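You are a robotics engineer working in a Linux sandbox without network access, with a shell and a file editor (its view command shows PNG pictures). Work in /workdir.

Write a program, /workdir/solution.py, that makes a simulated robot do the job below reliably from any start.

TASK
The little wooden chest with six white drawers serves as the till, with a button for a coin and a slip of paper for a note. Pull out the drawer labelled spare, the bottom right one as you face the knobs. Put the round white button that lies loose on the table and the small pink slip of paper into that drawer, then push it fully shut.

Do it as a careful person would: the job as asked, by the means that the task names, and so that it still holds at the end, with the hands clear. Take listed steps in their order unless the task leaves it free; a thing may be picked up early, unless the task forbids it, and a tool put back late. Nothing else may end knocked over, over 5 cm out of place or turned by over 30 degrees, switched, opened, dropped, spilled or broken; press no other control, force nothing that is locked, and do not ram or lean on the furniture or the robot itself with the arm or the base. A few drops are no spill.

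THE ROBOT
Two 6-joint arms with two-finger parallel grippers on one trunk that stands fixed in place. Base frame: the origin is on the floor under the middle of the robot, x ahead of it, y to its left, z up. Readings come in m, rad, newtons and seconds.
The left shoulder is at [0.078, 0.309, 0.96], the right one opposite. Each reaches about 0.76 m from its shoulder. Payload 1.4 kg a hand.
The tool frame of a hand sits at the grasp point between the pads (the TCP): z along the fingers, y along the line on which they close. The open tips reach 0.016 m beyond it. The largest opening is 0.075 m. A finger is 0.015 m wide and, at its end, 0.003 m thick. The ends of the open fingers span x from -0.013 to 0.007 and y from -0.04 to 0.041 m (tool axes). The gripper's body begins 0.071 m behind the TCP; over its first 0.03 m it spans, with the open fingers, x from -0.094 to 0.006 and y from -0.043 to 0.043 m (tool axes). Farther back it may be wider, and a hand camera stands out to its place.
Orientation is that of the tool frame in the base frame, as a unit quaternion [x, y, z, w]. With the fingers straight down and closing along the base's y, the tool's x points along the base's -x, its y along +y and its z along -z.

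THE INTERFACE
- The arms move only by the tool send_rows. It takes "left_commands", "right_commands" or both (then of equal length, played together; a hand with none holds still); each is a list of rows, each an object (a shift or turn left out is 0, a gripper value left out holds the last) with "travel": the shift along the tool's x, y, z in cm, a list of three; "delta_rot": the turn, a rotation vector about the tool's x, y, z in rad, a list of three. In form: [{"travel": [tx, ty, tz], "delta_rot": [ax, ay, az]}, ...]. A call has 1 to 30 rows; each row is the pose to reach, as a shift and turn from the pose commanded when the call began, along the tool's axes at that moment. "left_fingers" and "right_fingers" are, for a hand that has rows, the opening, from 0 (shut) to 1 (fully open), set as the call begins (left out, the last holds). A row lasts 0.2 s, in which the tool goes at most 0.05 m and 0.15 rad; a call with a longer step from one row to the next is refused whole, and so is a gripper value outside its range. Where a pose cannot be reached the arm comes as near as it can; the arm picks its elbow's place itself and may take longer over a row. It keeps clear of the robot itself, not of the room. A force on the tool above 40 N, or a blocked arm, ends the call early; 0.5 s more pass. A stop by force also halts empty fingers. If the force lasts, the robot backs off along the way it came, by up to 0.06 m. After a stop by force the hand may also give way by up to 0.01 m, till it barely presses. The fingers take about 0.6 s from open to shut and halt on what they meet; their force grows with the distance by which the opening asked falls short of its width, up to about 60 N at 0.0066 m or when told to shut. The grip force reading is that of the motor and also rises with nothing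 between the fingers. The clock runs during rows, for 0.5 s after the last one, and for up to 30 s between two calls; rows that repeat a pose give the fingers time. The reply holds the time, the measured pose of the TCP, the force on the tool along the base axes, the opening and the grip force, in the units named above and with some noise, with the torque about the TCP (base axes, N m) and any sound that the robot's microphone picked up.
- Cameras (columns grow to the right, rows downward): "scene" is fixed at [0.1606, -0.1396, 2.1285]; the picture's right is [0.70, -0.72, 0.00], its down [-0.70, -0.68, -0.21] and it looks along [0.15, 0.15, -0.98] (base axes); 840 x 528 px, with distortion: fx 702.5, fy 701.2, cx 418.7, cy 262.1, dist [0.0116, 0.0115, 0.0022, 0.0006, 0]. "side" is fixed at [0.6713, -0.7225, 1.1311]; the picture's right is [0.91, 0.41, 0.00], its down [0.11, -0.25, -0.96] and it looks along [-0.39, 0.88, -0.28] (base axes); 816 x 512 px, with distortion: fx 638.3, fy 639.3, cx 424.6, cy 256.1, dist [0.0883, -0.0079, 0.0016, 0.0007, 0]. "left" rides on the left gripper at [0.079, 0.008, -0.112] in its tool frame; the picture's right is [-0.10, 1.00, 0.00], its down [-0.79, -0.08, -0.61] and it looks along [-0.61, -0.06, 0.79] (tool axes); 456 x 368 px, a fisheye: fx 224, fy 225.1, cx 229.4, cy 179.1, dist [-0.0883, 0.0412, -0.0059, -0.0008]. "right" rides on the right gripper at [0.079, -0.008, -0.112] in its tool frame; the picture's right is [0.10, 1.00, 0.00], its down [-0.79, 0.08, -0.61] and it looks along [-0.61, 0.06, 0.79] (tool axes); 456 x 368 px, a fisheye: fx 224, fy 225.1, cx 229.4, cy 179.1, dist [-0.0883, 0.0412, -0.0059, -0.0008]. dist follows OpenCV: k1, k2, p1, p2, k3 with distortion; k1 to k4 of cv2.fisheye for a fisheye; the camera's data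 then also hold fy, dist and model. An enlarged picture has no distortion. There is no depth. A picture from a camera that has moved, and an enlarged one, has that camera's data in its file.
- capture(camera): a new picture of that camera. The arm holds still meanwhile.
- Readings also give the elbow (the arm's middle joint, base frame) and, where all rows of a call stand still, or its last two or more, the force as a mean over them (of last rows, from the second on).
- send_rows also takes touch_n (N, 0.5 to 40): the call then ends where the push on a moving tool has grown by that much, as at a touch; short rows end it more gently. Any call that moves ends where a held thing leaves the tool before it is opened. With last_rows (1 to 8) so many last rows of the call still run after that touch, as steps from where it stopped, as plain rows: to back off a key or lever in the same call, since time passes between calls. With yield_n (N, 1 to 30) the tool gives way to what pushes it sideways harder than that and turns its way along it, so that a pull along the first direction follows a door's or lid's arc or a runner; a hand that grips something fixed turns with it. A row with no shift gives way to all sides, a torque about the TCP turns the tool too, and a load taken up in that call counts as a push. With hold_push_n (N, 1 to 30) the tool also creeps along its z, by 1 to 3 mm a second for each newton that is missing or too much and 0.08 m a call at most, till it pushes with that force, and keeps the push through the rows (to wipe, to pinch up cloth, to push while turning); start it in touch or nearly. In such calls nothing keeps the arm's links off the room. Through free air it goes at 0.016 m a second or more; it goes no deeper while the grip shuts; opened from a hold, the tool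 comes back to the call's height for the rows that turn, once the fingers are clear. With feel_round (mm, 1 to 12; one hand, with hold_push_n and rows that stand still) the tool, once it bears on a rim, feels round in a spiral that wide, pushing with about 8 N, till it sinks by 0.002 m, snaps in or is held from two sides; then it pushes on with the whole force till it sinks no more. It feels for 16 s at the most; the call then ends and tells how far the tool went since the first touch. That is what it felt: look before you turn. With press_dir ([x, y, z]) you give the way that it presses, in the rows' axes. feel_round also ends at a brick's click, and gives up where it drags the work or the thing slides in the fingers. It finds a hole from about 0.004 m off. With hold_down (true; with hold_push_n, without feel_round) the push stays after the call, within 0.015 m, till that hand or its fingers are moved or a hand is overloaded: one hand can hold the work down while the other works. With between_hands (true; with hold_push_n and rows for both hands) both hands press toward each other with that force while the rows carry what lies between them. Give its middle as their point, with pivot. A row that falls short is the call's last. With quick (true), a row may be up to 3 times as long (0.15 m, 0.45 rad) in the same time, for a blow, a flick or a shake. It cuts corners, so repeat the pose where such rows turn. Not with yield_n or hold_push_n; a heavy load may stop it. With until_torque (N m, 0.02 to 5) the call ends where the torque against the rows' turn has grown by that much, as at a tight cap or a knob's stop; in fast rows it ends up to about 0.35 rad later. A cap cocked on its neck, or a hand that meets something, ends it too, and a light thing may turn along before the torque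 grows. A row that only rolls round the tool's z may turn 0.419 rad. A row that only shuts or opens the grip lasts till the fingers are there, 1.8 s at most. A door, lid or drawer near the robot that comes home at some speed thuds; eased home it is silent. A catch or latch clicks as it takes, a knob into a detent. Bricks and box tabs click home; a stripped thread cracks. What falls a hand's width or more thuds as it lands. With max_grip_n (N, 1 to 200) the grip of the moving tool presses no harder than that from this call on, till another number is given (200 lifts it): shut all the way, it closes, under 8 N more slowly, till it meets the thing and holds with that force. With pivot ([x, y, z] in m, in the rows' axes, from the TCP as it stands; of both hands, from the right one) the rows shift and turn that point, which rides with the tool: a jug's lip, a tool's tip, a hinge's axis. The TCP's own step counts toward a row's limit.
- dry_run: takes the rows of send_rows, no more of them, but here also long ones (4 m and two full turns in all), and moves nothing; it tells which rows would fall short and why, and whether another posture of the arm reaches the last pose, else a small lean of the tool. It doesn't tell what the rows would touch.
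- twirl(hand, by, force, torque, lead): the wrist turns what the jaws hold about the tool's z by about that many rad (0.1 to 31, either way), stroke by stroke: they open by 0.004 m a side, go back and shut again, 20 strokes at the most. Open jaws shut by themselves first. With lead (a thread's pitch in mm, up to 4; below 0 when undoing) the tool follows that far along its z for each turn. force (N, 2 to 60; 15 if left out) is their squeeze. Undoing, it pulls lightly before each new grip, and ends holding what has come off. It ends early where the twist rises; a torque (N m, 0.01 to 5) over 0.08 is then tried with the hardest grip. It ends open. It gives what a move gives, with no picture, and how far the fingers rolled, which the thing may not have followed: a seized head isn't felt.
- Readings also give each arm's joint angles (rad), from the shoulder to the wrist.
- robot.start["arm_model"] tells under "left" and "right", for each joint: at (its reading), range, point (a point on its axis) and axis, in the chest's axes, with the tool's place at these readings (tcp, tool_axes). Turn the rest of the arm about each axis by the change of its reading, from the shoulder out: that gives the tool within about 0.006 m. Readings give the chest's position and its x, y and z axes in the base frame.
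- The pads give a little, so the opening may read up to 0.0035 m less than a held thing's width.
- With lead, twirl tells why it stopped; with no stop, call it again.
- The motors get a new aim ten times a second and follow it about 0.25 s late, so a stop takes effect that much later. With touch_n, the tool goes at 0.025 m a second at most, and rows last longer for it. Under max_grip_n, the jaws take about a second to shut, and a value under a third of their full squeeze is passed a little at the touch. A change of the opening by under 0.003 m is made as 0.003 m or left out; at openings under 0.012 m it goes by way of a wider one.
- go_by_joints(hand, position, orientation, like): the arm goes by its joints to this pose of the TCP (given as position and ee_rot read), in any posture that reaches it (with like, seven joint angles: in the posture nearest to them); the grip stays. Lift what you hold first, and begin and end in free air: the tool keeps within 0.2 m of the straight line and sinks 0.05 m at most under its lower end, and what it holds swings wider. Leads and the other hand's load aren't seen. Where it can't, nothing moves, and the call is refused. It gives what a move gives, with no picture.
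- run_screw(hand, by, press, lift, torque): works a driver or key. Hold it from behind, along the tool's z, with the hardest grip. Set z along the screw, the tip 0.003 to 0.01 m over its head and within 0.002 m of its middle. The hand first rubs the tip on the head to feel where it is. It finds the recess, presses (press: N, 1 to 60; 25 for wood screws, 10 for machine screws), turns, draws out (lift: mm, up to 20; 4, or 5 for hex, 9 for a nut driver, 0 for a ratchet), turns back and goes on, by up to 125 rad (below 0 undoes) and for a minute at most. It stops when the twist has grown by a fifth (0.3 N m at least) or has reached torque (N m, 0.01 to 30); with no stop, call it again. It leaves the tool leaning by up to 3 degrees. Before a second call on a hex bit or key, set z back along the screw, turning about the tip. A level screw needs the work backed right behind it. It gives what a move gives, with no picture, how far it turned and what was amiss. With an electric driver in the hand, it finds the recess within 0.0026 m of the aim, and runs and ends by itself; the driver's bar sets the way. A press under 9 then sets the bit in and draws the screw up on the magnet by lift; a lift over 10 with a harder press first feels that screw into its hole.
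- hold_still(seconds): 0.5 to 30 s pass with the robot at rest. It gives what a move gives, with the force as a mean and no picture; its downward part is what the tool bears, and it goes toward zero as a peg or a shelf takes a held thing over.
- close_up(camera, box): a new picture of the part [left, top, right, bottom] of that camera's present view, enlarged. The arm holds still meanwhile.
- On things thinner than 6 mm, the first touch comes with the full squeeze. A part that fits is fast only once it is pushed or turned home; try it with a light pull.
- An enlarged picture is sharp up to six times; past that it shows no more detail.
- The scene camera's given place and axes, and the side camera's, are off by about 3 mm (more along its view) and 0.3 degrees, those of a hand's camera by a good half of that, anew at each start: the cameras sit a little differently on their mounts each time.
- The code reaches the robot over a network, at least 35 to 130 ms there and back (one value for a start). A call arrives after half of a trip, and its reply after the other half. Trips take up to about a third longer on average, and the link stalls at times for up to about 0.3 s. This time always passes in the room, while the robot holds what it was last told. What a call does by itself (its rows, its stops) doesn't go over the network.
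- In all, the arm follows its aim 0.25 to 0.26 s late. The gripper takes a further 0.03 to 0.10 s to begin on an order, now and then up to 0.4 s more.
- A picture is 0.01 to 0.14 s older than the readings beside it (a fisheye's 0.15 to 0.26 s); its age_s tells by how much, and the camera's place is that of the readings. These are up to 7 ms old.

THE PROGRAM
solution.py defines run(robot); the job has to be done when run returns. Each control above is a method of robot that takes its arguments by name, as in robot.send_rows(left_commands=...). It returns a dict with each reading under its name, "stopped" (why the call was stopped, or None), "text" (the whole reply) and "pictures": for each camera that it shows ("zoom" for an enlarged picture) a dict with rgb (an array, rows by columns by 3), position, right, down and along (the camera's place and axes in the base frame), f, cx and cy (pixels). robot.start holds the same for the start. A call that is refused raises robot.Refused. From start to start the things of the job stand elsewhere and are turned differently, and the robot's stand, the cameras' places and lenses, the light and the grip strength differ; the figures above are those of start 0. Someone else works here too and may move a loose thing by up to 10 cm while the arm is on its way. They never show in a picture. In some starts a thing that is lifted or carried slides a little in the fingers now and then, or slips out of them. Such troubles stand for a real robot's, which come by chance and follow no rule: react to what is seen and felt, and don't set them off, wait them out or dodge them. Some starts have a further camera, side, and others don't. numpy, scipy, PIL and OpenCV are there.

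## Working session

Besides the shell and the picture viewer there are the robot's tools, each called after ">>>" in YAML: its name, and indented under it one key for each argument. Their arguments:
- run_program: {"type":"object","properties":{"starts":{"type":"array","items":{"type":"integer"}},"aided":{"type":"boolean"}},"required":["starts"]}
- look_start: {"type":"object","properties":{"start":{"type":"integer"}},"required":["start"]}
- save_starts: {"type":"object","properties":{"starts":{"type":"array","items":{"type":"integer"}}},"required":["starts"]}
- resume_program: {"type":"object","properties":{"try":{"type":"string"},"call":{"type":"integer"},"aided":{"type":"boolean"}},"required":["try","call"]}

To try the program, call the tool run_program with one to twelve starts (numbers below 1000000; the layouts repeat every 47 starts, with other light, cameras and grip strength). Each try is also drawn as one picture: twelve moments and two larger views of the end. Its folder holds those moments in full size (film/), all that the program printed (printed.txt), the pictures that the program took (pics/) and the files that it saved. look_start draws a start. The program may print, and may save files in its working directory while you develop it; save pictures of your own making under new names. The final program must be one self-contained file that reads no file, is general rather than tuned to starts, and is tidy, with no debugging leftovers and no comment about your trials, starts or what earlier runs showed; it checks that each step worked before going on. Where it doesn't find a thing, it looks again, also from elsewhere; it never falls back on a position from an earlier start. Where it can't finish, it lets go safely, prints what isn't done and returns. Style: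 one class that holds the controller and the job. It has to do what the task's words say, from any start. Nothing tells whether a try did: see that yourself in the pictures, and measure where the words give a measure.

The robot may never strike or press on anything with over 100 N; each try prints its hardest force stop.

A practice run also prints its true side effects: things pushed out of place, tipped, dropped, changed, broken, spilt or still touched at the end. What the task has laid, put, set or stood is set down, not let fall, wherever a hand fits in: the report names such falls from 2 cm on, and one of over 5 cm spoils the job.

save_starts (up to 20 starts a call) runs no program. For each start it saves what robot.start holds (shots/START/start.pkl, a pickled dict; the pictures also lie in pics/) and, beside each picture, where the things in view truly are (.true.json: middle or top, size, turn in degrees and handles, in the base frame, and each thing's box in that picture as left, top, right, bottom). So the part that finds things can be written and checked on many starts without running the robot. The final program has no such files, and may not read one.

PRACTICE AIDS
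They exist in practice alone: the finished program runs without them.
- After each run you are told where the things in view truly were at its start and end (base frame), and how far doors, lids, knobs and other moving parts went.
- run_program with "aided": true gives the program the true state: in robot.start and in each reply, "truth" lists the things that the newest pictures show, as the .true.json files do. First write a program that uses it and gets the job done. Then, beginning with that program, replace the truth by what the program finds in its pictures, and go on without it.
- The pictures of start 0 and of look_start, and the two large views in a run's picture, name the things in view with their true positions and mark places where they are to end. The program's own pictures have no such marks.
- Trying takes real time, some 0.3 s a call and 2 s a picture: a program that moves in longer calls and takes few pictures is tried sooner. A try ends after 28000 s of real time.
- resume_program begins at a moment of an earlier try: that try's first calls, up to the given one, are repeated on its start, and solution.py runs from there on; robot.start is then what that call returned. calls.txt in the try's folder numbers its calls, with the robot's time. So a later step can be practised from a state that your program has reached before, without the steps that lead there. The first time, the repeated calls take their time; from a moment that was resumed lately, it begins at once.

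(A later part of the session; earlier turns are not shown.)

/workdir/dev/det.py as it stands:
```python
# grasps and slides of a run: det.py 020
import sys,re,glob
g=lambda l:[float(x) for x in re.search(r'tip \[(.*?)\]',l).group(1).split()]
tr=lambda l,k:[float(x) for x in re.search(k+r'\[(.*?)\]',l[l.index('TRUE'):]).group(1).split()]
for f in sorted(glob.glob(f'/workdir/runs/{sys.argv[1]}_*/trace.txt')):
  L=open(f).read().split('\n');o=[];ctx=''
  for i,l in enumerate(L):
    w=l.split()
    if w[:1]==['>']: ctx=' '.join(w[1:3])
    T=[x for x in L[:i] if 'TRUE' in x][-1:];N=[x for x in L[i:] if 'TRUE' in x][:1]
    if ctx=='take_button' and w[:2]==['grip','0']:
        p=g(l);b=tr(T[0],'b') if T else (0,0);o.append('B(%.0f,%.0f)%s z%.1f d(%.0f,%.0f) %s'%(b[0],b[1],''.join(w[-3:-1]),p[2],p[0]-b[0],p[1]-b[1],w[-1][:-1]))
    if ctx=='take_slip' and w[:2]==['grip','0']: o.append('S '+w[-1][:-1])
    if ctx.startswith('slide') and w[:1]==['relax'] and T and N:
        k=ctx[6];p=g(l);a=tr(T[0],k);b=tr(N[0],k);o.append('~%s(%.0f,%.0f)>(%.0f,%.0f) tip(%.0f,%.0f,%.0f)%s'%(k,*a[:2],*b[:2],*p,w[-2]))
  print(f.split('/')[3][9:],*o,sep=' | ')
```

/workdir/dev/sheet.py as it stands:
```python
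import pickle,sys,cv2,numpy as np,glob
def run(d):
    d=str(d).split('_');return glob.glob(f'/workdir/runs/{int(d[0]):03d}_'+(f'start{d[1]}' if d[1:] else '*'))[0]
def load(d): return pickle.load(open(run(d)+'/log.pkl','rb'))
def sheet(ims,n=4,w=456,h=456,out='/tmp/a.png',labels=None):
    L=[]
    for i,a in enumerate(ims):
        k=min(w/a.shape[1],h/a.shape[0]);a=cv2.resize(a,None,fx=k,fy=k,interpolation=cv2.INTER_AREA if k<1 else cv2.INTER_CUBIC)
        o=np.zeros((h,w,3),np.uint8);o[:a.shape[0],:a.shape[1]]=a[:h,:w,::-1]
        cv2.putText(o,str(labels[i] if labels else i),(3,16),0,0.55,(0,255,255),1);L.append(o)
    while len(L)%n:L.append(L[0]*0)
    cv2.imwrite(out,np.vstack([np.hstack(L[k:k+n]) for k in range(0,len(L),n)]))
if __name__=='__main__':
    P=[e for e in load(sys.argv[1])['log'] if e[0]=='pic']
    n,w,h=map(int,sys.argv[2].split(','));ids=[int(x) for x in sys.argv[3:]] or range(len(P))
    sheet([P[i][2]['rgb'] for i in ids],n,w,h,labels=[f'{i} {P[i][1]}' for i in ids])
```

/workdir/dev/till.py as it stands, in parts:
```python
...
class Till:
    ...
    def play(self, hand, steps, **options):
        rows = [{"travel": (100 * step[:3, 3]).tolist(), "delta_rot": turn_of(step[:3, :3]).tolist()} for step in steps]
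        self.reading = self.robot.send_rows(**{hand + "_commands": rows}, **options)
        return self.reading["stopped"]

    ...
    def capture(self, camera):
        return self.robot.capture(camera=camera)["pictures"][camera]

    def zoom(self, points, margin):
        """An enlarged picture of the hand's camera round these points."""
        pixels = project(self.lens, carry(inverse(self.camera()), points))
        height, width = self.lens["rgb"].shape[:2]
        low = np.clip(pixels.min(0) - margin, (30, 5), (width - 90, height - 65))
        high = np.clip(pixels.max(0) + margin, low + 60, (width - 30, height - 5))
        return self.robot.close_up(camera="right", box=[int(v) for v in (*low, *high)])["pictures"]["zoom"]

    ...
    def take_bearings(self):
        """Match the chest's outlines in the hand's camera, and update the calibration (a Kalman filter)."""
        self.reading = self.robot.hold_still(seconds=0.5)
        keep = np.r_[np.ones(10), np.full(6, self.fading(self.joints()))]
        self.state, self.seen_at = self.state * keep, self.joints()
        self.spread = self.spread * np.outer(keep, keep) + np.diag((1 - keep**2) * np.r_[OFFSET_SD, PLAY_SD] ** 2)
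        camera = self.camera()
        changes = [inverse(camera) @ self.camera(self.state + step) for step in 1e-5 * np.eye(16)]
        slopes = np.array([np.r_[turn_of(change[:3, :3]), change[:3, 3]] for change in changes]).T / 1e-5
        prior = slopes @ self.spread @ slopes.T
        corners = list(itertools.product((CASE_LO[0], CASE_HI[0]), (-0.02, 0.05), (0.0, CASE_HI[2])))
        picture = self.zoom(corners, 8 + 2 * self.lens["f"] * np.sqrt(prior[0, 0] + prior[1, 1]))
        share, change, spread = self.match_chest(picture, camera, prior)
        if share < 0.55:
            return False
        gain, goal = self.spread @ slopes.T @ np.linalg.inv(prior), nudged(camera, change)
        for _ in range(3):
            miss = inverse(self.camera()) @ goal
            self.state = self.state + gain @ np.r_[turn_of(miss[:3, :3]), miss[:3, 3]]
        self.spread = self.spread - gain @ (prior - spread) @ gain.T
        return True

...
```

```bash
cd /workdir && sed -n 113,152p runs/030_start2054/calls.txt | sed 's/send_rows/R/;s/hold_still/H/;s/close_up/Z/;s/ s / /' | tr '\n' ';'; echo; echo; sed -n 24,70p runs/030_start2044/calls.txt | sed 's/send_rows/R/;s/hold_still/H/;s/close_up/Z/;s/ s / /'| tr '\n' ';'; echo; echo; sed -n 24,70p runs/031_start2044/calls.txt | sed 's/send_rows/R/;s/hold_still/H/;s/close_up/Z/;s/ s / /'| tr '\n' ';'; echo;  python dev/det.py 031; grep -n -e take_button -e lay_down -e "grip 0" -e relax runs/031_start20{54,44,58}/trace.txt | cut -c1-170 | head -70
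```

```text
113 148.2 Z;114 148.6 Z;115 150.7 R;116 151.7 H;117 151.8 Z;118 152.4 Z;119 154.2 R;120 156.5 R;121 157.6 H;122 157.7 Z;123 158.3 capture;124 158.6 Z;125 160.5 R;126 161.6 H;127 161.7 Z;128 162.2 Z;129 164.1 R;130 165.7 R;131 166.8 H;132 166.9 Z;133 167.7 capture;134 168.0 Z;135 170.0 R;136 171.1 H;137 171.2 Z;138 171.7 Z;139 173.5 R;140 174.9 R;141 176.0 H;142 176.1 Z;143 176.7 capture;144 176.9 Z;145 178.8 R;146 179.9 H;147 180.0 Z;148 180.5 Z;149 182.5 R;150 183.9 R;151 185.0 H;152 185.1 Z;

24 27.8 capture;25 28.1 Z;26 28.9 R;27 30.0 H;28 30.0 Z;29 30.9 capture;30 31.4 Z;31 33.5 R;32 34.6 H;33 34.7 Z;34 35.5 Z;35 37.5 R;36 38.7 R;37 40.3 R;38 42.4 R;39 44.9 R;40 47.3 R;41 48.5 R;42 50.5 R;43 52.3 R;44 53.4 H;45 53.5 Z;46 54.4 capture;47 56.4 R;48 57.5 H;49 57.5 Z;50 58.6 capture;51 58.9 Z;52 61.7 R;53 62.8 H;54 62.9 Z;55 63.8 capture;56 64.0 Z;57 67.1 R;58 68.1 H;59 68.2 Z;60 68.9 capture;61 69.2 Z;62 71.6 R;63 72.7 H;64 72.8 Z;65 73.8 capture;66 74.1 Z;67 78.1 R;68 79.1 H;69 79.2 Z;70 79.9 Z;

24 26.9 capture;25 27.1 Z;26 28.0 R;27 29.0 H;28 29.1 Z;29 30.1 capture;30 30.5 Z;31 32.3 R;32 33.4 H;33 33.4 Z;34 34.1 Z;35 36.1 R;36 37.3 R;37 38.9 R;38 41.0 R;39 43.0 R;40 45.3 R;41 46.1 R;42 47.8 R;43 49.0 R;44 49.9 R;45 51.3 R;46 52.2 R;47 53.6 R;48 55.6 R;49 57.2 R;50 58.2 H;51 58.3 Z;52 59.3 capture;53 59.6 Z;54 64.1 R;55 65.2 H;56 65.2 Z;57 65.8 Z;58 67.8 R;59 68.8 R;60 70.4 R;61 71.8 R;62 73.1 R;63 74.3 R;64 75.5 R;65 76.6 R;66 77.8 R;67 79.2 R;68 80.4 R;69 81.6 R;70 82.7 R;
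2044 | B(79,-49)h109p46 z5.4 d(4,8) w20.6 | ~s(-133,-80)>(191,-114) tip(185,-105,16)p32 | B(159,-23)h108p15 z3.4 d(3,-1) w20.7 | ~s(191,-114)>(194,-149) tip(193,-137,9)p11 | S w1.5
2054 | B(108,58)h139p46 z6.0 d(-3,3) w0.0 | ~s(-133,-80)>(189,-115) tip(179,-105,14)p32 | B(144,7)h98p16 z2.7 d(-0,2) w20.8 | ~s(189,-115)>(194,-145) tip(193,-138,7)p12 | S w1.6
2058 | ~b(93,60)>(124,26) tip(126,31,16)p34 | ~s(-133,-80)>(184,-113) tip(178,-106,13)p32 | B(124,26)h97p26 z4.9 d(4,8) w21.0 | ~s(184,-113)>(190,-148) tip(191,-139,9)p12 | S w1.7
runs/031_start2054/trace.txt:30:  > take_button
runs/031_start2054/trace.txt:33:   grip 0 -> None [37/16 t44 tip [104.9  61.2   6. ] h139 p46 w0.0]  
runs/031_start2054/trace.txt:34:   grip 0.036 -> None [38/16 t45 tip [109.5  66.8   6.8] h137 p46 w35.9]  
runs/031_start2054/trace.txt:35:   relax [ 21.7 -18.2  28.3] -> None [39/16 t47 tip [125.5  46.5  17.5] h139 p45 w35.9]  
runs/031_start2054/trace.txt:36:  take_button -> True [39/16 t47 tip [125.5  46.5  17.5] h139 p45 w35.9]  cpu1
runs/031_start2054/trace.txt:37:   grip 0.075 -> None [41/16 t51 tip [ 84.6 -80.8 153.8] h98 p16 w75.1]  
runs/031_start2054/trace.txt:50:   relax [ 0.  0. 20.] -> None [72/21 t92 tip [ 179.3 -104.8   13.5] h151 p32 w14.3]  
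runs/031_start2054/trace.txt:59:   grip 0.026 -> None [78/23 t100 tip [ 20.8 -41.2  50. ] h119 p71 w26.5]  
runs/031_start2054/trace.txt:64:  grip 0 -> None [87/24 t110 tip [ -0.8 -13.7  23.9] h120 p70 w14.3]  
runs/031_start2054/trace.txt:65:  grip 0.026 -> None [90/24 t115 tip [  -1.4 -111.1   21.1] h121 p69 w26.5]  
runs/031_start2054/trace.txt:66:  relax [ 14.1 -24.4  10.3] -> None [91/24 t117 tip [  12.5 -132.2   25.7] h120 p69 w26.5]  
runs/031_start2054/trace.txt:67:   grip 0.075 -> None [94/24 t123 tip [ 81.9 -88.1  96.7] h123 p30 w75.1]  
runs/031_start2054/trace.txt:72: > take_button
runs/031_start2054/trace.txt:78:  grip 0 -> None [105/28 t135 tip [143.8   9.    2.7] h98 p16 w20.8]  
runs/031_start2054/trace.txt:79:  relax [  1.8 -10.2  38.6] -> None [106/28 t137 tip [140.2  -5.3  24.5] h101 p14 w20.8]  
runs/031_start2054/trace.txt:80: take_button -> True [106/28 t137 tip [140.2  -5.3  24.5] h101 p14 w20.8]  cpu1
runs/031_start2054/trace.txt:81: > lay_down L13 (20,25,30,35) 0.055
runs/031_start2054/trace.txt:85:  grip 0.027 -> None [120/29 t155 tip [ -0.6 -47.8  16.4] h90 p35 w26.7]  
runs/031_start2054/trace.txt:86: lay_down L13 (20,25,30,35) -> True [122/29 t158 tip [  0.7 -47.   71.2] h90 p35 w26.7]  cpu3
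runs/031_start2054/trace.txt:88:   grip 0.075 -> None [125/29 t164 tip [  2.2 -10.2 152.6] h92 p20 w75.1]  
runs/031_start2054/trace.txt:100:   relax [ 0.  0. 20.] -> None [139/33 t181 tip [ 192.8 -137.5    7. ] h109 p12 w14.3]  
runs/031_start2054/trace.txt:109:   grip 0.032 -> None [145/35 t189 tip [ 195.4 -194.5   39.2] h90 p73 w32.4]  
runs/031_start2054/trace.txt:114:  grip 0 -> None [155/36 t200 tip [ 194.4 -161.3    4. ] h90 p72 w1.6]  
runs/031_start2054/trace.txt:115:  relax [ 0. -5. 40.] -> None [156/36 t202 tip [ 195.7 -165.3   39.2] h89 p72 w1.6]  
runs/031_start2054/trace.txt:117: > lay_down L20 (25,32) 0.07
runs/031_start2054/trace.txt:121:  grip 0.01 -> None [170/37 t219 tip [  8.8 -58.1  31.4] h90 p25 w10.5]  
runs/031_start2054/trace.txt:122: lay_down L20 (25,32) -> True [172/37 t223 tip [ 10.5 -56.5 104.5] h90 p25 w10.5]  cpu2
runs/031_start2054/trace.txt:124:   grip 0.075 -> None [174/37 t228 tip [  1.5  -7.4 160. ] h89 p21 w75.1]  
runs/031_start2054/trace.txt:133:   grip 0.075 -> None [190/40 t258 tip [ 82.5 -91.3  90.5] h124 p30 w75.1]  
runs/031_start2044/trace.txt:30:  > take_button
runs/031_start2044/trace.txt:36:   grip 0 -> None [38/17 t41 tip [ 83.1 -41.2   5.4] h109 p46 w20.6]  
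runs/031_start2044/trace.txt:37:   relax [  9.7 -26.6  28.3] -> None [39/17 t43 tip [ 95.3 -62.6  29.2] h108 p46 w20.6]  
runs/031_start2044/trace.txt:38:  take_button -> True [39/17 t43 tip [ 95.3 -62.6  29.2] h108 p46 w20.6]  cpu1
runs/031_start2044/trace.txt:39:  > lay_down L5 (20,30) 0.025
runs/031_start2044/trace.txt:42:   grip 0.027 -> None [45/17 t51 tip [159.7 -21.    8.2] h90 p20 w26.5]  
runs/031_start2044/trace.txt:43:  lay_down L5 (20,30) -> True [47/17 t54 tip [158.3 -22.9  25.4] h92 p19 w26.5]  cpu0
runs/031_start2044/trace.txt:44:   grip 0.075 -> None [49/17 t57 tip [ 81.2 -85.4 152.3] h100 p16 w75.0]  
runs/031_start2044/trace.txt:57:   relax [ 0.  0. 20.] -> None [80/22 t95 tip [ 184.9 -104.7   15.5] h101 p32 w14.1]  
runs/031_start2044/trace.txt:66:   grip 0.026 -> None [86/24 t103 tip [ 18.4 -41.5  44.5] h120 p70 w26.2]  
runs/031_start2044/trace.txt:71:  grip 0 -> None [98/25 t114 tip [ -2.4 -15.2  23.8] h120 p70 w14.5]  
runs/031_start2044/trace.txt:72:  grip 0.026 -> None [101/25 t120 tip [  -3.  -111.1   23. ] h120 p70 w26.4]  
runs/031_start2044/trace.txt:73:  relax [ 14.1 -24.4  10.3] -> None [102/25 t122 tip [  11.7 -132.7   32.2] h120 p70 w26.4]  
runs/031_start2044/trace.txt:74:   grip 0.075 -> None [105/25 t128 tip [ 81.8 -88.7  96.6] h123 p30 w75.0]  
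runs/031_start2044/trace.txt:79: > take_button
runs/031_start2044/trace.txt:85:  grip 0 -> None [116/29 t140 tip [161.8 -23.6   3.4] h108 p15 w20.7]  
runs/031_start2044/trace.txt:86:  relax [ 3.5 -9.7 38.6] -> None [117/29 t142 tip [161.2 -39.1  23.9] h113 p14 w20.7]  
runs/031_start2044/trace.txt:87: take_button -> True [117/29 t142 tip [161.2 -39.1  23.9] h113 p14 w20.7]  cpu1
runs/031_start2044/trace.txt:88: > lay_down L13 (20,25,30,35) 0.055
runs/031_start2044/trace.txt:92:  grip 0.027 -> None [131/30 t158 tip [ -0.  -45.8  16.7] h90 p35 w26.9]  
runs/031_start2044/trace.txt:93: lay_down L13 (20,25,30,35) -> True [133/30 t161 tip [  0.4 -45.3  72.4] h90 p35 w26.9]  cpu2
runs/031_start2044/trace.txt:95:   grip 0.075 -> None [136/30 t166 tip [ -0.8  -9.6 153.6] h91 p20 w75.0]  
runs/031_start2044/trace.txt:107:   relax [ 0.  0. 20.] -> None [149/34 t181 tip [ 193.2 -137.3    8.9] h110 p11 w13.9]  
runs/031_start2044/trace.txt:116:   grip 0.032 -> None [155/36 t190 tip [ 197.1 -194.    37.1] h90 p73 w32.0]  
runs/031_start2044/trace.txt:121:  grip 0 -> None [163/37 t198 tip [ 192.6 -161.5    3.3] h90 p72 w1.5]  
runs/031_start2044/trace.txt:122:  relax [ 0. -5. 40.] -> None [164/37 t200 tip [ 193.3 -164.4   39.5] h89 p72 w1.5]  
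runs/031_start2044/trace.txt:124: > lay_down L20 (25,32) 0.07
runs/031_start2044/trace.txt:128:  grip 0.01 -> None [176/38 t214 tip [  9.8 -55.4  33.3] h90 p25 w10.4]  
runs/031_start2044/trace.txt:129: lay_down L20 (25,32) -> True [178/38 t218 tip [ 10.3 -54.8 104.1] h90 p25 w10.4]  cpu1
runs/031_start2044/trace.txt:131:   grip 0.075 -> None [180/38 t223 tip [  0.1  -7.7 159.5] h90 p21 w74.6]  
runs/031_start2044/trace.txt:140:   grip 0.075 -> None [196/41 t254 tip [ 79.8 -92.6  91.3] h125 p30 w74.6]  
runs/031_start2058/trace.txt:30:  > take_button
runs/031_start2058/trace.txt:37:    relax [ 0.  0. 20.] -> None [40/17 t43 tip [125.5  30.6  16.3] h127 p34 w0.0]  
runs/031_start2058/trace.txt:44:  take_button -> True [44/19 t46 tip [144.3  16.3  61.4] h125 p34 w0.0]  cpu2
runs/031_start2058/trace.txt:46:    grip 0.014 -> None [47/19 t54 tip [-120.2  -83.7   40.2] h150 p32 w14.1]  
runs/031_start2058/trace.txt:52:   relax [ 0.  0. 20.] -> None [73/21 t86 tip [ 178.1 -106.4   12.6] h152 p32 w14.1]  
runs/031_start2058/trace.txt:61:   grip 0.026 -> None [79/23 t94 tip [ 21.3 -42.6  46.1] h119 p71 w26.0]  
runs/031_start2058/trace.txt:66:  grip 0 -> None [90/24 t105 tip [ -2.  -14.9  24.1] h120 p70 w14.5]  
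runs/031_start2058/trace.txt:67:  grip 0.026 -> None [93/24 t110 tip [  -3.1 -112.4   22.3] h121 p70 w26.5]  
runs/031_start2058/trace.txt:68:  relax [ 14.1 -24.4  10.3] -> None [94/24 t112 tip [   7.6 -137.1   28.3] h121 p69 w26.5]  
runs/031_start2058/trace.txt:69:   grip 0.075 -> None [97/24 t118 tip [ 80.8 -87.4  96.2] h123 p30 w74.8]  
```

```bash
cd /workdir && cat > solution.py <<'EOF'
import numpy as np
def run(robot):
    s=robot.start
    print(s['time_s'],s['stopped'],s['right_grip_width'],s['right_finger_force'],s['right_position'],s['right_ee_rot'])
    print([l for l in s['text'].split('\n') if not l.startswith(('left_','right_','chest','time_s'))])
    r=robot.close_up(camera='right',box=[150,150,310,290])
    print([(t['centre'],t.get('size')) for t in r['truth'] if t['name']=='button' and t['centre'][2]!=.83])
    r=robot.capture(camera='right')
EOF
sed -n 24,150p runs/030_start2058/calls.txt | sed 's/send_rows/R/;s/hold_still/H/;s/close_up/Z/;s/ s / /'| tr '\n' ';'
```

```text
24 24.9 Z;25 26.0 H;26 26.1 Z;27 26.8 capture;28 27.2 Z;29 30.3 R;30 31.3 H;31 31.4 Z;32 32.4 Z;33 34.4 R;34 35.6 R;35 37.1 R;36 38.5 R;37 40.3 R;38 41.7 R;39 43.4 R;40 44.8 R;41 45.8 H;42 45.9 Z;43 47.0 Z;44 50.7 R;45 53.5 R;46 54.9 R;47 55.9 H;48 56.0 Z;49 56.5 Z;50 58.5 R;51 59.9 R;52 61.5 R;53 62.9 R;54 64.4 R;55 65.6 R;56 67.0 R;57 68.2 R;58 69.3 R;59 70.5 R;60 71.7 R;61 72.8 R;62 74.2 R;63 75.4 R;64 76.8 R;65 78.0 R;66 79.3 R;67 80.5 R;68 81.7 R;69 82.8 R;70 84.0 R;71 85.4 R;72 87.1 R;73 88.0 R;74 89.1 H;75 89.2 Z;76 89.2 Z;77 94.0 R;78 95.3 R;79 96.4 H;80 96.5 Z;81 97.7 R;82 98.5 R;83 99.3 R;84 100.0 R;85 101.4 R;86 102.2 R;87 103.2 R;88 104.1 R;89 104.9 R;90 106.7 R;91 109.4 R;92 111.0 R;93 112.4 R;94 114.0 R;95 116.2 R;96 118.6 R;97 120.6 R;98 121.6 H;99 121.7 Z;100 122.0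 Z;101 124.0 R;102 125.4 R;103 126.4 H;104 126.5 Z;105 126.9 Z;106 128.5 R;107 129.8 R;108 131.3 R;109 133.6 R;110 135.8 R;111 138.0 R;112 138.8 R;113 140.2 R;114 142.0 R;115 144.1 R;116 145.8 R;117 147.4 R;118 148.4 H;119 148.5 Z;120 149.4 Z;121 151.0 R;122 152.1 H;123 152.1 Z;124 152.8 Z;125 154.7 R;126 155.7 H;127 155.8 Z;128 156.5 Z;129 159.9 R;130 161.0 H;131 161.1 Z;132 161.9 Z;133 163.6 R;134 164.6 H;135 164.7 Z;136 165.6 capture;137 165.9 Z;138 167.6 R;139 170.2 R;140 171.3 H;141 171.3 Z;142 171.7 Z;143 173.7 R;144 174.6 R;145 176.4 R;146 178.6 R;147 180.8 R;148 184.6 R;149 186.8 R;150 187.8 H;
```

>>> resume_program:
  try: "030_start2044"
  call: 40
  aided: true

```text
start 2044: the program ran to its end; ended at 48 s after 2 calls; force stops 0; side effects: none; picture: runs/032_start2044/film.png
truly, at the start (base frame, m): spare drawer middle [0.459, 0.03, 0.782], slid to 0.0 (shut 0.0, open 0.095); button middle [0.448, -0.093, 0.762], turned -169.0 degrees; pink offcut of collage paper middle [0.276, 0.035, 0.761], its own corners [[0.276, 0.006, 0.76], [0.301, 0.05, 0.76], [0.275, 0.065, 0.76], [0.25, 0.021, 0.76]], 100% lying open; buds drawer middle [0.312, 0.177, 0.838], slid to 0.0 (shut 0.0, open 0.095); blossoms drawer middle [0.386, 0.103, 0.838], slid to 0.0 (shut 0.0, open 0.095); trim chest middle [0.399, 0.117, 0.819], turned -45.0 degrees; glue sticks drawer middle [0.312, 0.177, 0.782], slid to 0.0 (shut 0.0, open 0.095); cameos drawer middle [0.386, 0.103, 0.782], slid to 0.0 (shut 0.0, open 0.095); buttons drawer middle [0.459, 0.03, 0.838], slid to 0.0 (shut 0.0, open 0.095); pearl-trimmed dress form middle [0.581, 0.315, 0.872], turned -57.0 degrees; peach-rose dress form middle [0.503, 0.361, 0.779], turned -38.0 degrees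; white paper rose middle [0.627, 0.018, 0.772], turned -180.0 degrees; kraft paper sheet middle [0.534, 0.379, 0.761], its own corners [[0.218, 0.398, 0.76], [0.564, 0.052, 0.76], [0.861, 0.35, 0.76], [0.516, 0.695, 0.76]], 100% lying open; white paper rose middle [0.661, 0.053, 0.772], turned -126.0 degrees; green rose tray middle [0.661, 0.018, 0.767], turned -45.0 degrees; white paper rose middle [0.66, -0.016, 0.772], turned -82.0 degrees
truly, at the end (base frame, m): spare drawer middle [0.459, 0.03, 0.782], slid to 0.0 (shut 0.0, open 0.095); button middle [0.776, -0.22, 0.771], turned -14.0 degrees; pink offcut of collage paper middle [0.276, 0.035, 0.761], its own corners [[0.276, 0.006, 0.76], [0.301, 0.05, 0.76], [0.275, 0.065, 0.76], [0.25, 0.021, 0.76]], 100% lying open; buttons drawer middle [0.459, 0.03, 0.838], slid to 0.0 (shut 0.0, open 0.095); white paper rose middle [0.627, 0.018, 0.772], turned -180.0 degrees; white paper rose middle [0.66, -0.016, 0.772], turned -82.0 degrees; green rose tray middle [0.661, 0.018, 0.767], turned -45.0 degrees; white paper rose middle [0.661, 0.053, 0.772], turned -126.0 degrees; white paper rose middle [0.696, 0.018, 0.772], turned 36.0 degrees; cameos drawer middle [0.386, 0.103, 0.782], slid to 0.0 (shut 0.0, open 0.095); blossoms drawer middle [0.386, 0.103, 0.838], slid to 0.0 (shut 0.0, open 0.095); brown offcut of collage paper middle [0.283, 0.545, 0.761], its own corners [[0.263, 0.523, 0.76], [0.311, 0.538, 0.76], [0.302, 0.566, 0.76], [0.254, 0.552, 0.76]], 100% lying open; papered torso middle [0.171, 0.517, 0.766], turned -45.0 degrees; trim chest middle [0.399, 0.117, 0.819], turned -45.0 degrees; small craft tongs middle [0.751, 0.002, 0.766], turned 45.0 degrees; pearl flourish middle [0.23, 0.611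, 0.762], turned -45.0 degrees
truly, parts that move: spare drawer slides from 0 (shut) to 95 (open) mm: 0 at the start, 0 to 0 on the way, 0 at the end; buds drawer slides from 0 (shut) to 95 (open) mm: 0 at the start, 0 to 0 on the way, 0 at the end; blossoms drawer slides from 0 (shut) to 95 (open) mm: 0 at the start, 0 to 0 on the way, 0 at the end; glue sticks drawer slides from 0 (shut) to 95 (open) mm: 0 at the start, 0 to 0 on the way, 0 at the end; cameos drawer slides from 0 (shut) to 95 (open) mm: 0 at the start, 0 to 0 on the way, 0 at the end; buttons drawer slides from 0 (shut) to 95 (open) mm: 0 at the start, 0 to 0 on the way, 0 at the end
47.3 stopped in row 4 (right hand): the held thing left the tool; the commanded pose is now the measured one 0.0 0.0 [0.4942, -0.132, 0.8026] [-0.433, 0.872, 0.112, 0.199]
["right joints allow a turn about the tool's z of: [2.618, -1.396]", 'stopped in row 4 (right hand): the held thing left the tool; the commanded pose is now the measured one']
[([0.762, -0.217, 0.771], [0.022, 0.021, 0.004])]
```

>>> resume_program:
  try: "030_start2044"
  call: 39
  aided: true

```text
start 2044: the program ran to its end; ended at 45 s after 2 calls; force stops 0; side effects: button is still touched; picture: runs/033_start2044/film.png
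truly, at the start (base frame, m): spare drawer middle [0.459, 0.03, 0.782], slid to 0.0 (shut 0.0, open 0.095); button middle [0.448, -0.093, 0.762], turned -169.0 degrees; pink offcut of collage paper middle [0.276, 0.035, 0.761], its own corners [[0.276, 0.006, 0.76], [0.301, 0.05, 0.76], [0.275, 0.065, 0.76], [0.25, 0.021, 0.76]], 100% lying open; buds drawer middle [0.312, 0.177, 0.838], slid to 0.0 (shut 0.0, open 0.095); blossoms drawer middle [0.386, 0.103, 0.838], slid to 0.0 (shut 0.0, open 0.095); trim chest middle [0.399, 0.117, 0.819], turned -45.0 degrees; glue sticks drawer middle [0.312, 0.177, 0.782], slid to 0.0 (shut 0.0, open 0.095); cameos drawer middle [0.386, 0.103, 0.782], slid to 0.0 (shut 0.0, open 0.095); buttons drawer middle [0.459, 0.03, 0.838], slid to 0.0 (shut 0.0, open 0.095); pearl-trimmed dress form middle [0.581, 0.315, 0.872], turned -57.0 degrees; peach-rose dress form middle [0.503, 0.361, 0.779], turned -38.0 degrees; white paper rose middle [0.627, 0.018, 0.772], turned -180.0 degrees; kraft paper sheet middle [0.534, 0.379, 0.761], its own corners [[0.218, 0.398, 0.76], [0.564, 0.052, 0.76], [0.861, 0.35, 0.76], [0.516, 0.695, 0.76]], 100% lying open; white paper rose middle [0.661, 0.053, 0.772], turned -126.0 degrees; green rose tray middle [0.661, 0.018, 0.767], turned -45.0 degrees; white paper rose middle [0.66, -0.016, 0.772], turned -82.0 degrees
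truly, at the end (base frame, m): spare drawer middle [0.459, 0.03, 0.782], slid to 0.0 (shut 0.0, open 0.095); button middle [0.447, -0.117, 0.785], turned -170.0 degrees; pink offcut of collage paper middle [0.276, 0.035, 0.761], its own corners [[0.276, 0.006, 0.76], [0.301, 0.05, 0.76], [0.275, 0.065, 0.76], [0.25, 0.021, 0.76]], 100% lying open; buttons drawer middle [0.459, 0.03, 0.838], slid to 0.0 (shut 0.0, open 0.095); white paper rose middle [0.627, 0.018, 0.772], turned -180.0 degrees; cameos drawer middle [0.386, 0.103, 0.782], slid to 0.0 (shut 0.0, open 0.095); blossoms drawer middle [0.386, 0.103, 0.838], slid to 0.0 (shut 0.0, open 0.095); white paper rose middle [0.66, -0.016, 0.772], turned -82.0 degrees; trim chest middle [0.399, 0.117, 0.819], turned -45.0 degrees; green rose tray middle [0.661, 0.018, 0.767], turned -45.0 degrees; brown offcut of collage paper middle [0.283, 0.545, 0.761], its own corners [[0.263, 0.523, 0.76], [0.311, 0.538, 0.76], [0.302, 0.566, 0.76], [0.254, 0.552, 0.76]], 100% lying open; papered torso middle [0.171, 0.517, 0.766], turned -45.0 degrees; white paper rose middle [0.661, 0.053, 0.772], turned -126.0 degrees; white paper rose middle [0.696, 0.018, 0.772], turned 36.0 degrees; pearl flourish middle [0.23, 0.611, 0.762], turned -45.0 degrees; white torso middle [0.118, 0.57, 0.766], turned -45.0 degrees
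truly, parts that move: spare drawer slides from 0 (shut) to 95 (open) mm: 0 at the start, 0 to 0 on the way, 0 at the end; buds drawer slides from 0 (shut) to 95 (open) mm: 0 at the start, 0 to 0 on the way, 0 at the end; blossoms drawer slides from 0 (shut) to 95 (open) mm: 0 at the start, 0 to 0 on the way, 0 at the end; glue sticks drawer slides from 0 (shut) to 95 (open) mm: 0 at the start, 0 to 0 on the way, 0 at the end; cameos drawer slides from 0 (shut) to 95 (open) mm: 0 at the start, 0 to 0 on the way, 0 at the end; buttons drawer slides from 0 (shut) to 95 (open) mm: 0 at the start, 0 to 0 on the way, 0 at the end
44.9 None 0.0206 15.8 [0.4479, -0.1226, 0.7885] [-0.497, 0.788, 0.194, 0.307]
["right joints allow a turn about the tool's z of: [2.793, -1.396]"]
[([0.447, -0.117, 0.785], [0.022, 0.021, 0.004])]
```

>>> resume_program:
  try: "030_start2054"
  call: 54
  aided: true

```text
start 2054: the program ran to its end; ended at 69 s after 2 calls; force stops 0; side effects: button is still touched; picture: runs/034_start2054/film.png
truly, at the start (base frame, m): spare drawer middle [0.459, 0.03, 0.782], slid to 0.0 (shut 0.0, open 0.095); button middle [0.544, -0.037, 0.762], turned 176.0 degrees; pink offcut of collage paper middle [0.276, 0.035, 0.761], its own corners [[0.276, 0.006, 0.76], [0.301, 0.05, 0.76], [0.275, 0.065, 0.76], [0.25, 0.021, 0.76]], 100% lying open; buds drawer middle [0.312, 0.177, 0.838], slid to 0.0 (shut 0.0, open 0.095); blossoms drawer middle [0.386, 0.103, 0.838], slid to 0.0 (shut 0.0, open 0.095); trim chest middle [0.399, 0.117, 0.819], turned -45.0 degrees; glue sticks drawer middle [0.312, 0.177, 0.782], slid to 0.0 (shut 0.0, open 0.095); cameos drawer middle [0.386, 0.103, 0.782], slid to 0.0 (shut 0.0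, open 0.095); buttons drawer middle [0.459, 0.03, 0.838], slid to 0.0 (shut 0.0, open 0.095); pearl-trimmed dress form middle [0.581, 0.315, 0.872], turned -57.0 degrees; peach-rose dress form middle [0.503, 0.361, 0.779], turned -38.0 degrees; kraft paper sheet middle [0.534, 0.379, 0.761], its own corners [[0.218, 0.398, 0.76], [0.564, 0.052, 0.76], [0.861, 0.35, 0.76], [0.516, 0.695, 0.76]], 100% lying open; white paper rose middle [0.627, 0.018, 0.772], turned -180.0 degrees; white paper rose middle [0.661, 0.053, 0.772], turned -126.0 degrees; green rose tray middle [0.661, 0.018, 0.767], turned -45.0 degrees
truly, at the end (base frame, m): spare drawer middle [0.459, 0.03, 0.782], slid to 0.0 (shut 0.0, open 0.095); button middle [0.467, -0.109, 0.786], turned -177.0 degrees; pink offcut of collage paper middle [0.276, 0.035, 0.761], its own corners [[0.276, 0.006, 0.76], [0.301, 0.05, 0.76], [0.275, 0.065, 0.76], [0.25, 0.021, 0.76]], 100% lying open; buttons drawer middle [0.459, 0.03, 0.838], slid to 0.0 (shut 0.0, open 0.095); white paper rose middle [0.627, 0.018, 0.772], turned -180.0 degrees; white paper rose middle [0.66, -0.016, 0.772], turned -82.0 degrees; cameos drawer middle [0.386, 0.103, 0.782], slid to 0.0 (shut 0.0, open 0.095); blossoms drawer middle [0.386, 0.103, 0.838], slid to 0.0 (shut 0.0, open 0.095); green rose tray middle [0.661, 0.018, 0.767], turned -45.0 degrees; trim chest middle [0.399, 0.117, 0.819], turned -45.0 degrees; white paper rose middle [0.661, 0.053, 0.772], turned -126.0 degrees; white paper rose middle [0.696, 0.018, 0.772], turned 36.0 degrees; brown offcut of collage paper middle [0.283, 0.545, 0.761], its own corners [[0.263, 0.523, 0.76], [0.311, 0.538, 0.76], [0.302, 0.566, 0.76], [0.254, 0.552, 0.76]], 100% lying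 open; papered torso middle [0.171, 0.517, 0.766], turned -45.0 degrees; pearl flourish middle [0.23, 0.611, 0.762], turned -45.0 degrees; small craft tongs middle [0.751, 0.002, 0.766], turned 45.0 degrees
truly, parts that move: spare drawer slides from 0 (shut) to 95 (open) mm: 0 at the start, 0 to 0 on the way, 0 at the end; buds drawer slides from 0 (shut) to 95 (open) mm: 0 at the start, 0 to 0 on the way, 0 at the end; blossoms drawer slides from 0 (shut) to 95 (open) mm: 0 at the start, 0 to 0 on the way, 0 at the end; glue sticks drawer slides from 0 (shut) to 95 (open) mm: 0 at the start, 0 to 0 on the way, 0 at the end; cameos drawer slides from 0 (shut) to 95 (open) mm: 0 at the start, 0 to 0 on the way, 0 at the end; buttons drawer slides from 0 (shut) to 95 (open) mm: 0 at the start, 0 to 0 on the way, 0 at the end
68.5 None 0.0208 18.0 [0.4684, -0.1086, 0.8018] [-0.228, 0.966, 0.012, 0.117]
["right joints allow a turn about the tool's z of: [2.094, -2.094]"]
[([0.467, -0.109, 0.786], [0.022, 0.021, 0.004])]
```

>>> resume_program:
  try: "030_start2058"
  call: 111
  aided: true

```text
start 2058: the program ran to its end; ended at 138 s after 2 calls; force stops 0; side effects: none; picture: runs/035_start2058/film.png
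truly, at the start (base frame, m): spare drawer middle [0.459, 0.03, 0.782], slid to 0.0 (shut 0.0, open 0.095); button middle [0.535, -0.025, 0.762], turned 148.0 degrees; pink offcut of collage paper middle [0.276, 0.035, 0.761], its own corners [[0.276, 0.006, 0.76], [0.301, 0.05, 0.76], [0.275, 0.065, 0.76], [0.25, 0.021, 0.76]], 100% lying open; brown offcut of collage paper middle [0.283, 0.545, 0.761], its own corners [[0.263, 0.523, 0.76], [0.311, 0.538, 0.76], [0.302, 0.566, 0.76], [0.254, 0.552, 0.76]], 100% lying open; papered torso middle [0.171, 0.517, 0.766], turned -45.0 degrees; pearl flourish middle [0.23, 0.611, 0.762], turned -45.0 degrees; white torso middle [0.118, 0.57, 0.766], turned -45.0 degrees; pearl flourish middle [0.201, 0.64, 0.762], turned -45.0 degrees; buttons drawer middle [0.459, 0.03, 0.838], slid to 0.0 (shut 0.0, open 0.095); flourish card middle [0.187, 0.654, 0.76], turned -45.0 degrees; buds drawer middle [0.312, 0.177, 0.838], slid to 0.0 (shut 0.0, open 0.095); rhinestone flourish middle [0.172, 0.669, 0.762], turned -45.0 degrees; blossoms drawer middle [0.386, 0.103, 0.838], slid to 0.0 (shut 0.0, open 0.095); peach-rose dress form middle [0.503, 0.361, 0.779], turned -38.0 degrees; white lace strip middle [0.233, 0.7, 0.761], its own corners [[0.163, 0.758, 0.76], [0.278, 0.622, 0.76], [0.303, 0.642, 0.76], [0.187, 0.779, 0.761]], 100% lying open; bare torso middle [0.065, 0.623, 0.766], turned -45.0 degrees
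truly, at the end (base frame, m): spare drawer middle [0.393, -0.037, 0.782], slid to 0.0941 (shut 0.0, open 0.095); button middle [0.56, -0.033, 0.765], turned 147.0 degrees; inside of the spare drawer top [0.395, -0.035, 0.77], turned -45.0 degrees; pink offcut of collage paper middle [0.475, -0.213, 0.761], its own corners [[0.476, -0.242, 0.76], [0.501, -0.199, 0.76], [0.475, -0.184, 0.76], [0.45, -0.227, 0.76]], 100% lying open; buttons drawer middle [0.459, 0.03, 0.838], slid to 0.0 (shut 0.0, open 0.095); white paper rose middle [0.627, 0.018, 0.772], turned -180.0 degrees; white paper rose middle [0.66, -0.016, 0.772], turned -82.0 degrees; green rose tray middle [0.661, 0.018, 0.767], turned -45.0 degrees; white paper rose middle [0.661, 0.053, 0.772], turned -126.0 degrees; white paper rose middle [0.696, 0.018, 0.772], turned 36.0 degrees; blossoms drawer middle [0.386, 0.103, 0.838], slid to 0.0 (shut 0.0, open 0.095); trim chest middle [0.399, 0.117, 0.819], turned -45.0 degrees; cameos drawer middle [0.386, 0.103, 0.782], slid to 0.0 (shut 0.0, open 0.095); small craft tongs middle [0.751, 0.002, 0.766], turned 45.0 degrees; brown offcut of collage paper middle [0.283, 0.545, 0.761], its own corners [[0.263, 0.523, 0.76], [0.311, 0.538, 0.76], [0.302, 0.566, 0.76], [0.254, 0.552, 0.76]], 100% lying open; papered torso middle [0.171, 0.517, 0.766], turned -45.0 degrees
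truly, parts that move: spare drawer slides from 0 (shut) to 95 (open) mm: 0 at the start, 0 to 94.1 on the way, 94.1 at the end; buttons drawer slides from 0 (shut) to 95 (open) mm: 0 at the start, 0 to 0 on the way, 0 at the end; buds drawer slides from 0 (shut) to 95 (open) mm: 0 at the start, 0 to 0 on the way, 0 at the end; blossoms drawer slides from 0 (shut) to 95 (open) mm: 0 at the start, 0 to 0 on the way, 0 at the end; cameos drawer slides from 0 (shut) to 95 (open) mm: 0 at the start, 0 to 0 on the way, 0 at the end; glue sticks drawer slides from 0 (shut) to 95 (open) mm: 0 at the start, 0 to 0 on the way, 0 at the end
138.0 None 0.0176 0.1 [0.5166, -0.0713, 0.8559] [-0.357, 0.924, 0.046, 0.126]
["right joints allow a turn about the tool's z of: [2.269, -1.745]"]
[([0.53, -0.064, 0.779], [0.022, 0.021, 0.004])]
```

```bash
cd /workdir && ls runs/033_start2044/pics runs/034_start2054/pics && python - <<'EOF'
import sys;sys.path.insert(0,'dev')
from sheet import *
ims=[cv2.imread(f)[:,:,::-1] for r in ('033_start2044','034_start2054') for f in sorted(glob.glob(f'runs/{r}/pics/*zoom.png'))]
sheet(ims,2,640,560)
EOF
```

```text
runs/033_start2044/pics:
048_zoom.json
048_zoom.png
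049_right.json
049_right.png

runs/034_start2054/pics:
067_zoom.json
067_zoom.png
068_right.json
068_right.png
```

View /tmp/a.png

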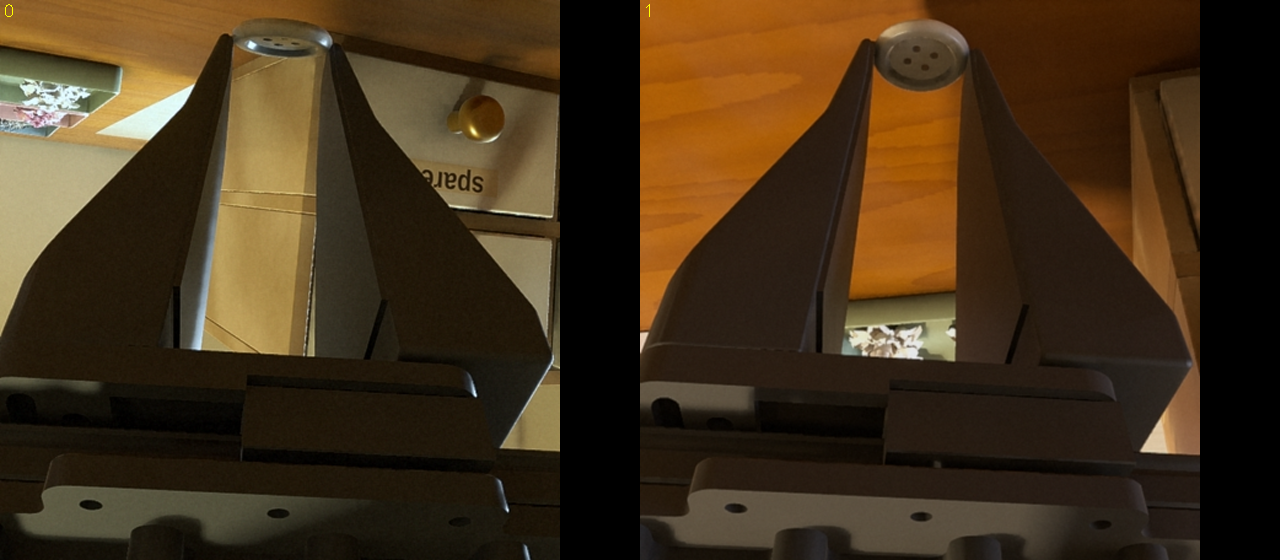

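```bash
cd /workdir && cat > solution.py <<'EOF'
import numpy as np,pickle
def run(robot):
    P=[]
    def z(tag,r):
        p=robot.close_up(camera='right',box=[200,140,260,190]);P.append((f"{tag} t{r['time_s']} w{1000*r['right_grip_width']:.1f}",p['pictures']['zoom']['rgb']))
        pickle.dump(P,open('z.pkl','wb'))
    z('s',robot.start)
    for i in range(7):
        r=robot.hold_still(seconds=1.5);z('h',r)
    for i in range(10):
        sg=1 if i%2==0 else -1
        r=robot.send_rows(right_commands=[{'travel':[0,sg*2.*k,0]} for k in (1,2,3)]);z('m',r)
        if r['right_grip_width']<.015: break
    print([p[0] for p in P])
EOF
```

```text
(no output)
```

>>> resume_program:
  try: "030_start2054"
  call: 54

```text
start 2054: the program ran to its end; ended at 97 s after 35 calls; force stops 0; side effects: button is still touched; picture: runs/036_start2054/film.png
truly, at the start (base frame, m): spare drawer middle [0.459, 0.03, 0.782], slid to 0.0 (shut 0.0, open 0.095); button middle [0.544, -0.037, 0.762], turned 176.0 degrees; pink offcut of collage paper middle [0.276, 0.035, 0.761], its own corners [[0.276, 0.006, 0.76], [0.301, 0.05, 0.76], [0.275, 0.065, 0.76], [0.25, 0.021, 0.76]], 100% lying open; buds drawer middle [0.312, 0.177, 0.838], slid to 0.0 (shut 0.0, open 0.095); blossoms drawer middle [0.386, 0.103, 0.838], slid to 0.0 (shut 0.0, open 0.095); trim chest middle [0.399, 0.117, 0.819], turned -45.0 degrees; glue sticks drawer middle [0.312, 0.177, 0.782], slid to 0.0 (shut 0.0, open 0.095); cameos drawer middle [0.386, 0.103, 0.782], slid to 0.0 (shut 0.0, open 0.095); buttons drawer middle [0.459, 0.03, 0.838], slid to 0.0 (shut 0.0, open 0.095); pearl-trimmed dress form middle [0.581, 0.315, 0.872], turned -57.0 degrees; peach-rose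 dress form middle [0.503, 0.361, 0.779], turned -38.0 degrees; kraft paper sheet middle [0.534, 0.379, 0.761], its own corners [[0.218, 0.398, 0.76], [0.564, 0.052, 0.76], [0.861, 0.35, 0.76], [0.516, 0.695, 0.76]], 100% lying open; white paper rose middle [0.627, 0.018, 0.772], turned -180.0 degrees; white paper rose middle [0.661, 0.053, 0.772], turned -126.0 degrees; green rose tray middle [0.661, 0.018, 0.767], turned -45.0 degrees
truly, at the end (base frame, m): spare drawer middle [0.45, 0.047, 0.782], slid to 0.0002 (shut 0.0, open 0.095); button middle [0.464, -0.109, 0.787], turned -178.0 degrees; pink offcut of collage paper middle [0.276, 0.035, 0.761], its own corners [[0.276, 0.006, 0.76], [0.301, 0.05, 0.76], [0.275, 0.065, 0.76], [0.25, 0.021, 0.76]], 100% lying open; buttons drawer middle [0.45, 0.047, 0.838], slid to 0.0002 (shut 0.0, open 0.095); white paper rose middle [0.627, 0.018, 0.772], turned -180.0 degrees; white paper rose middle [0.66, -0.016, 0.772], turned -82.0 degrees; green rose tray middle [0.661, 0.018, 0.767], turned -45.0 degrees; cameos drawer middle [0.377, 0.122, 0.782], slid to 0.0002 (shut 0.0, open 0.095); blossoms drawer middle [0.377, 0.122, 0.838], slid to 0.0001 (shut 0.0, open 0.095); white paper rose middle [0.661, 0.053, 0.772], turned -126.0 degrees; trim chest middle [0.39, 0.135, 0.819], turned -45.0 degrees; brown offcut of collage paper middle [0.283, 0.545, 0.761], its own corners [[0.263, 0.523, 0.76], [0.311, 0.538, 0.76], [0.302, 0.566, 0.76], [0.254, 0.552, 0.76]], 100% lying open; white paper rose middle [0.696, 0.018, 0.772], turned 36.0 degrees; papered torso middle [0.171, 0.517, 0.766], turned -45.0 degrees; pearl flourish middle [0.23, 0.611, 0.762], turned -45.0 degrees; small craft tongs middle [0.751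, 0.002, 0.766], turned 45.0 degrees
truly, parts that move: spare drawer slides from 0 (shut) to 95 (open) mm: 0 at the start, 0 to 0.2 on the way, 0.2 at the end; buds drawer slides from 0 (shut) to 95 (open) mm: 0 at the start, 0 to 0 on the way, 0 at the end; blossoms drawer slides from 0 (shut) to 95 (open) mm: 0 at the start, 0 to 0.1 on the way, 0.1 at the end; glue sticks drawer slides from 0 (shut) to 95 (open) mm: 0 at the start, 0 to 0.1 on the way, 0.1 at the end; cameos drawer slides from 0 (shut) to 95 (open) mm: 0 at the start, 0 to 0.2 on the way, 0.2 at the end; buttons drawer slides from 0 (shut) to 95 (open) mm: 0 at the start, 0 to 0.2 on the way, 0.2 at the end
['s t68.5 w20.8', 'h t70.7 w20.8', 'h t72.9 w20.8', 'h t75.0 w20.8', 'h t77.2 w20.8', 'h t79.4 w20.8', 'h t81.6 w20.8', 'h t83.8 w20.8', 'm t85.1 w20.5', 'm t86.4 w20.8', 'm t87.7 w20.5', 'm t88.9 w20.8', 'm t90.2 w20.5', 'm t91.5 w20.8', 'm t92.8 w20.5', 'm t94.2 w20.8', 'm t95.4 w20.5', 'm t96.7 w20.8']
```

>>> resume_program:
  try: "030_start2044"
  call: 39

```text
start 2044: the program ran to its end; ended at 74 s after 35 calls; force stops 0; side effects: button is still touched; picture: runs/037_start2044/film.png
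truly, at the start (base frame, m): spare drawer middle [0.459, 0.03, 0.782], slid to 0.0 (shut 0.0, open 0.095); button middle [0.448, -0.093, 0.762], turned -169.0 degrees; pink offcut of collage paper middle [0.276, 0.035, 0.761], its own corners [[0.276, 0.006, 0.76], [0.301, 0.05, 0.76], [0.275, 0.065, 0.76], [0.25, 0.021, 0.76]], 100% lying open; buds drawer middle [0.312, 0.177, 0.838], slid to 0.0 (shut 0.0, open 0.095); blossoms drawer middle [0.386, 0.103, 0.838], slid to 0.0 (shut 0.0, open 0.095); trim chest middle [0.399, 0.117, 0.819], turned -45.0 degrees; glue sticks drawer middle [0.312, 0.177, 0.782], slid to 0.0 (shut 0.0, open 0.095); cameos drawer middle [0.386, 0.103, 0.782], slid to 0.0 (shut 0.0, open 0.095); buttons drawer middle [0.459, 0.03, 0.838], slid to 0.0 (shut 0.0, open 0.095); pearl-trimmed dress form middle [0.581, 0.315, 0.872], turned -57.0 degrees; peach-rose dress form middle [0.503, 0.361, 0.779], turned -38.0 degrees; white paper rose middle [0.627, 0.018, 0.772], turned -180.0 degrees; kraft paper sheet middle [0.534, 0.379, 0.761], its own corners [[0.218, 0.398, 0.76], [0.564, 0.052, 0.76], [0.861, 0.35, 0.76], [0.516, 0.695, 0.76]], 100% lying open; white paper rose middle [0.661, 0.053, 0.772], turned -126.0 degrees; green rose tray middle [0.661, 0.018, 0.767], turned -45.0 degrees; white paper rose middle [0.66, -0.016, 0.772], turned -82.0 degrees
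truly, at the end (base frame, m): spare drawer middle [0.459, 0.03, 0.782], slid to 0.0 (shut 0.0, open 0.095); button middle [0.445, -0.118, 0.79], turned -170.0 degrees; pink offcut of collage paper middle [0.276, 0.035, 0.761], its own corners [[0.276, 0.006, 0.76], [0.301, 0.05, 0.76], [0.275, 0.065, 0.76], [0.25, 0.021, 0.76]], 100% lying open; buttons drawer middle [0.459, 0.03, 0.838], slid to 0.0 (shut 0.0, open 0.095); cameos drawer middle [0.386, 0.103, 0.782], slid to 0.0 (shut 0.0, open 0.095); white paper rose middle [0.627, 0.018, 0.772], turned -180.0 degrees; blossoms drawer middle [0.386, 0.103, 0.838], slid to 0.0 (shut 0.0, open 0.095); white paper rose middle [0.66, -0.016, 0.772], turned -82.0 degrees; trim chest middle [0.399, 0.117, 0.819], turned -45.0 degrees; brown offcut of collage paper middle [0.283, 0.545, 0.761], its own corners [[0.263, 0.523, 0.76], [0.311, 0.538, 0.76], [0.302, 0.566, 0.76], [0.254, 0.552, 0.76]], 100% lying open; green rose tray middle [0.661, 0.018, 0.767], turned -45.0 degrees; papered torso middle [0.171, 0.517, 0.766], turned -45.0 degrees; white paper rose middle [0.661, 0.053, 0.772], turned -126.0 degrees; white paper rose middle [0.696, 0.018, 0.772], turned 36.0 degrees; pearl flourish middle [0.23, 0.611, 0.762], turned -45.0 degrees; white torso middle [0.118, 0.57, 0.766], turned -45.0 degrees
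truly, parts that move: spare drawer slides from 0 (shut) to 95 (open) mm: 0 at the start, 0 to 0 on the way, 0 at the end; buds drawer slides from 0 (shut) to 95 (open) mm: 0 at the start, 0 to 0 on the way, 0 at the end; blossoms drawer slides from 0 (shut) to 95 (open) mm: 0 at the start, 0 to 0 on the way, 0 at the end; glue sticks drawer slides from 0 (shut) to 95 (open) mm: 0 at the start, 0 to 0 on the way, 0 at the end; cameos drawer slides from 0 (shut) to 95 (open) mm: 0 at the start, 0 to 0 on the way, 0 at the end; buttons drawer slides from 0 (shut) to 95 (open) mm: 0 at the start, 0 to 0 on the way, 0 at the end
['s t44.9 w20.6', 'h t47.0 w20.6', 'h t49.2 w20.6', 'h t51.3 w20.6', 'h t53.5 w20.6', 'h t55.6 w20.6', 'h t57.7 w20.6', 'h t59.9 w20.6', 'm t61.1 w20.6', 'm t62.3 w20.6', 'm t63.5 w20.6', 'm t65.3 w20.6', 'm t66.5 w20.6', 'm t67.8 w20.6', 'm t69.0 w20.6', 'm t70.8 w20.6', 'm t72.0 w20.6', 'm t73.8 w20.6']
```

```bash
cd /workdir && python - <<'EOF'
import sys;sys.path.insert(0,'dev')
from sheet import *
P=[p for r in ('036_start2054','037_start2044') for i,p in enumerate(pickle.load(open(f'runs/{r}/z.pkl','rb'))) if i in (0,4,7,11,17)]
sheet([p[1] for p in P],5,256,216,labels=[p[0] for p in P])
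EOF
```

```text
(no output)
```

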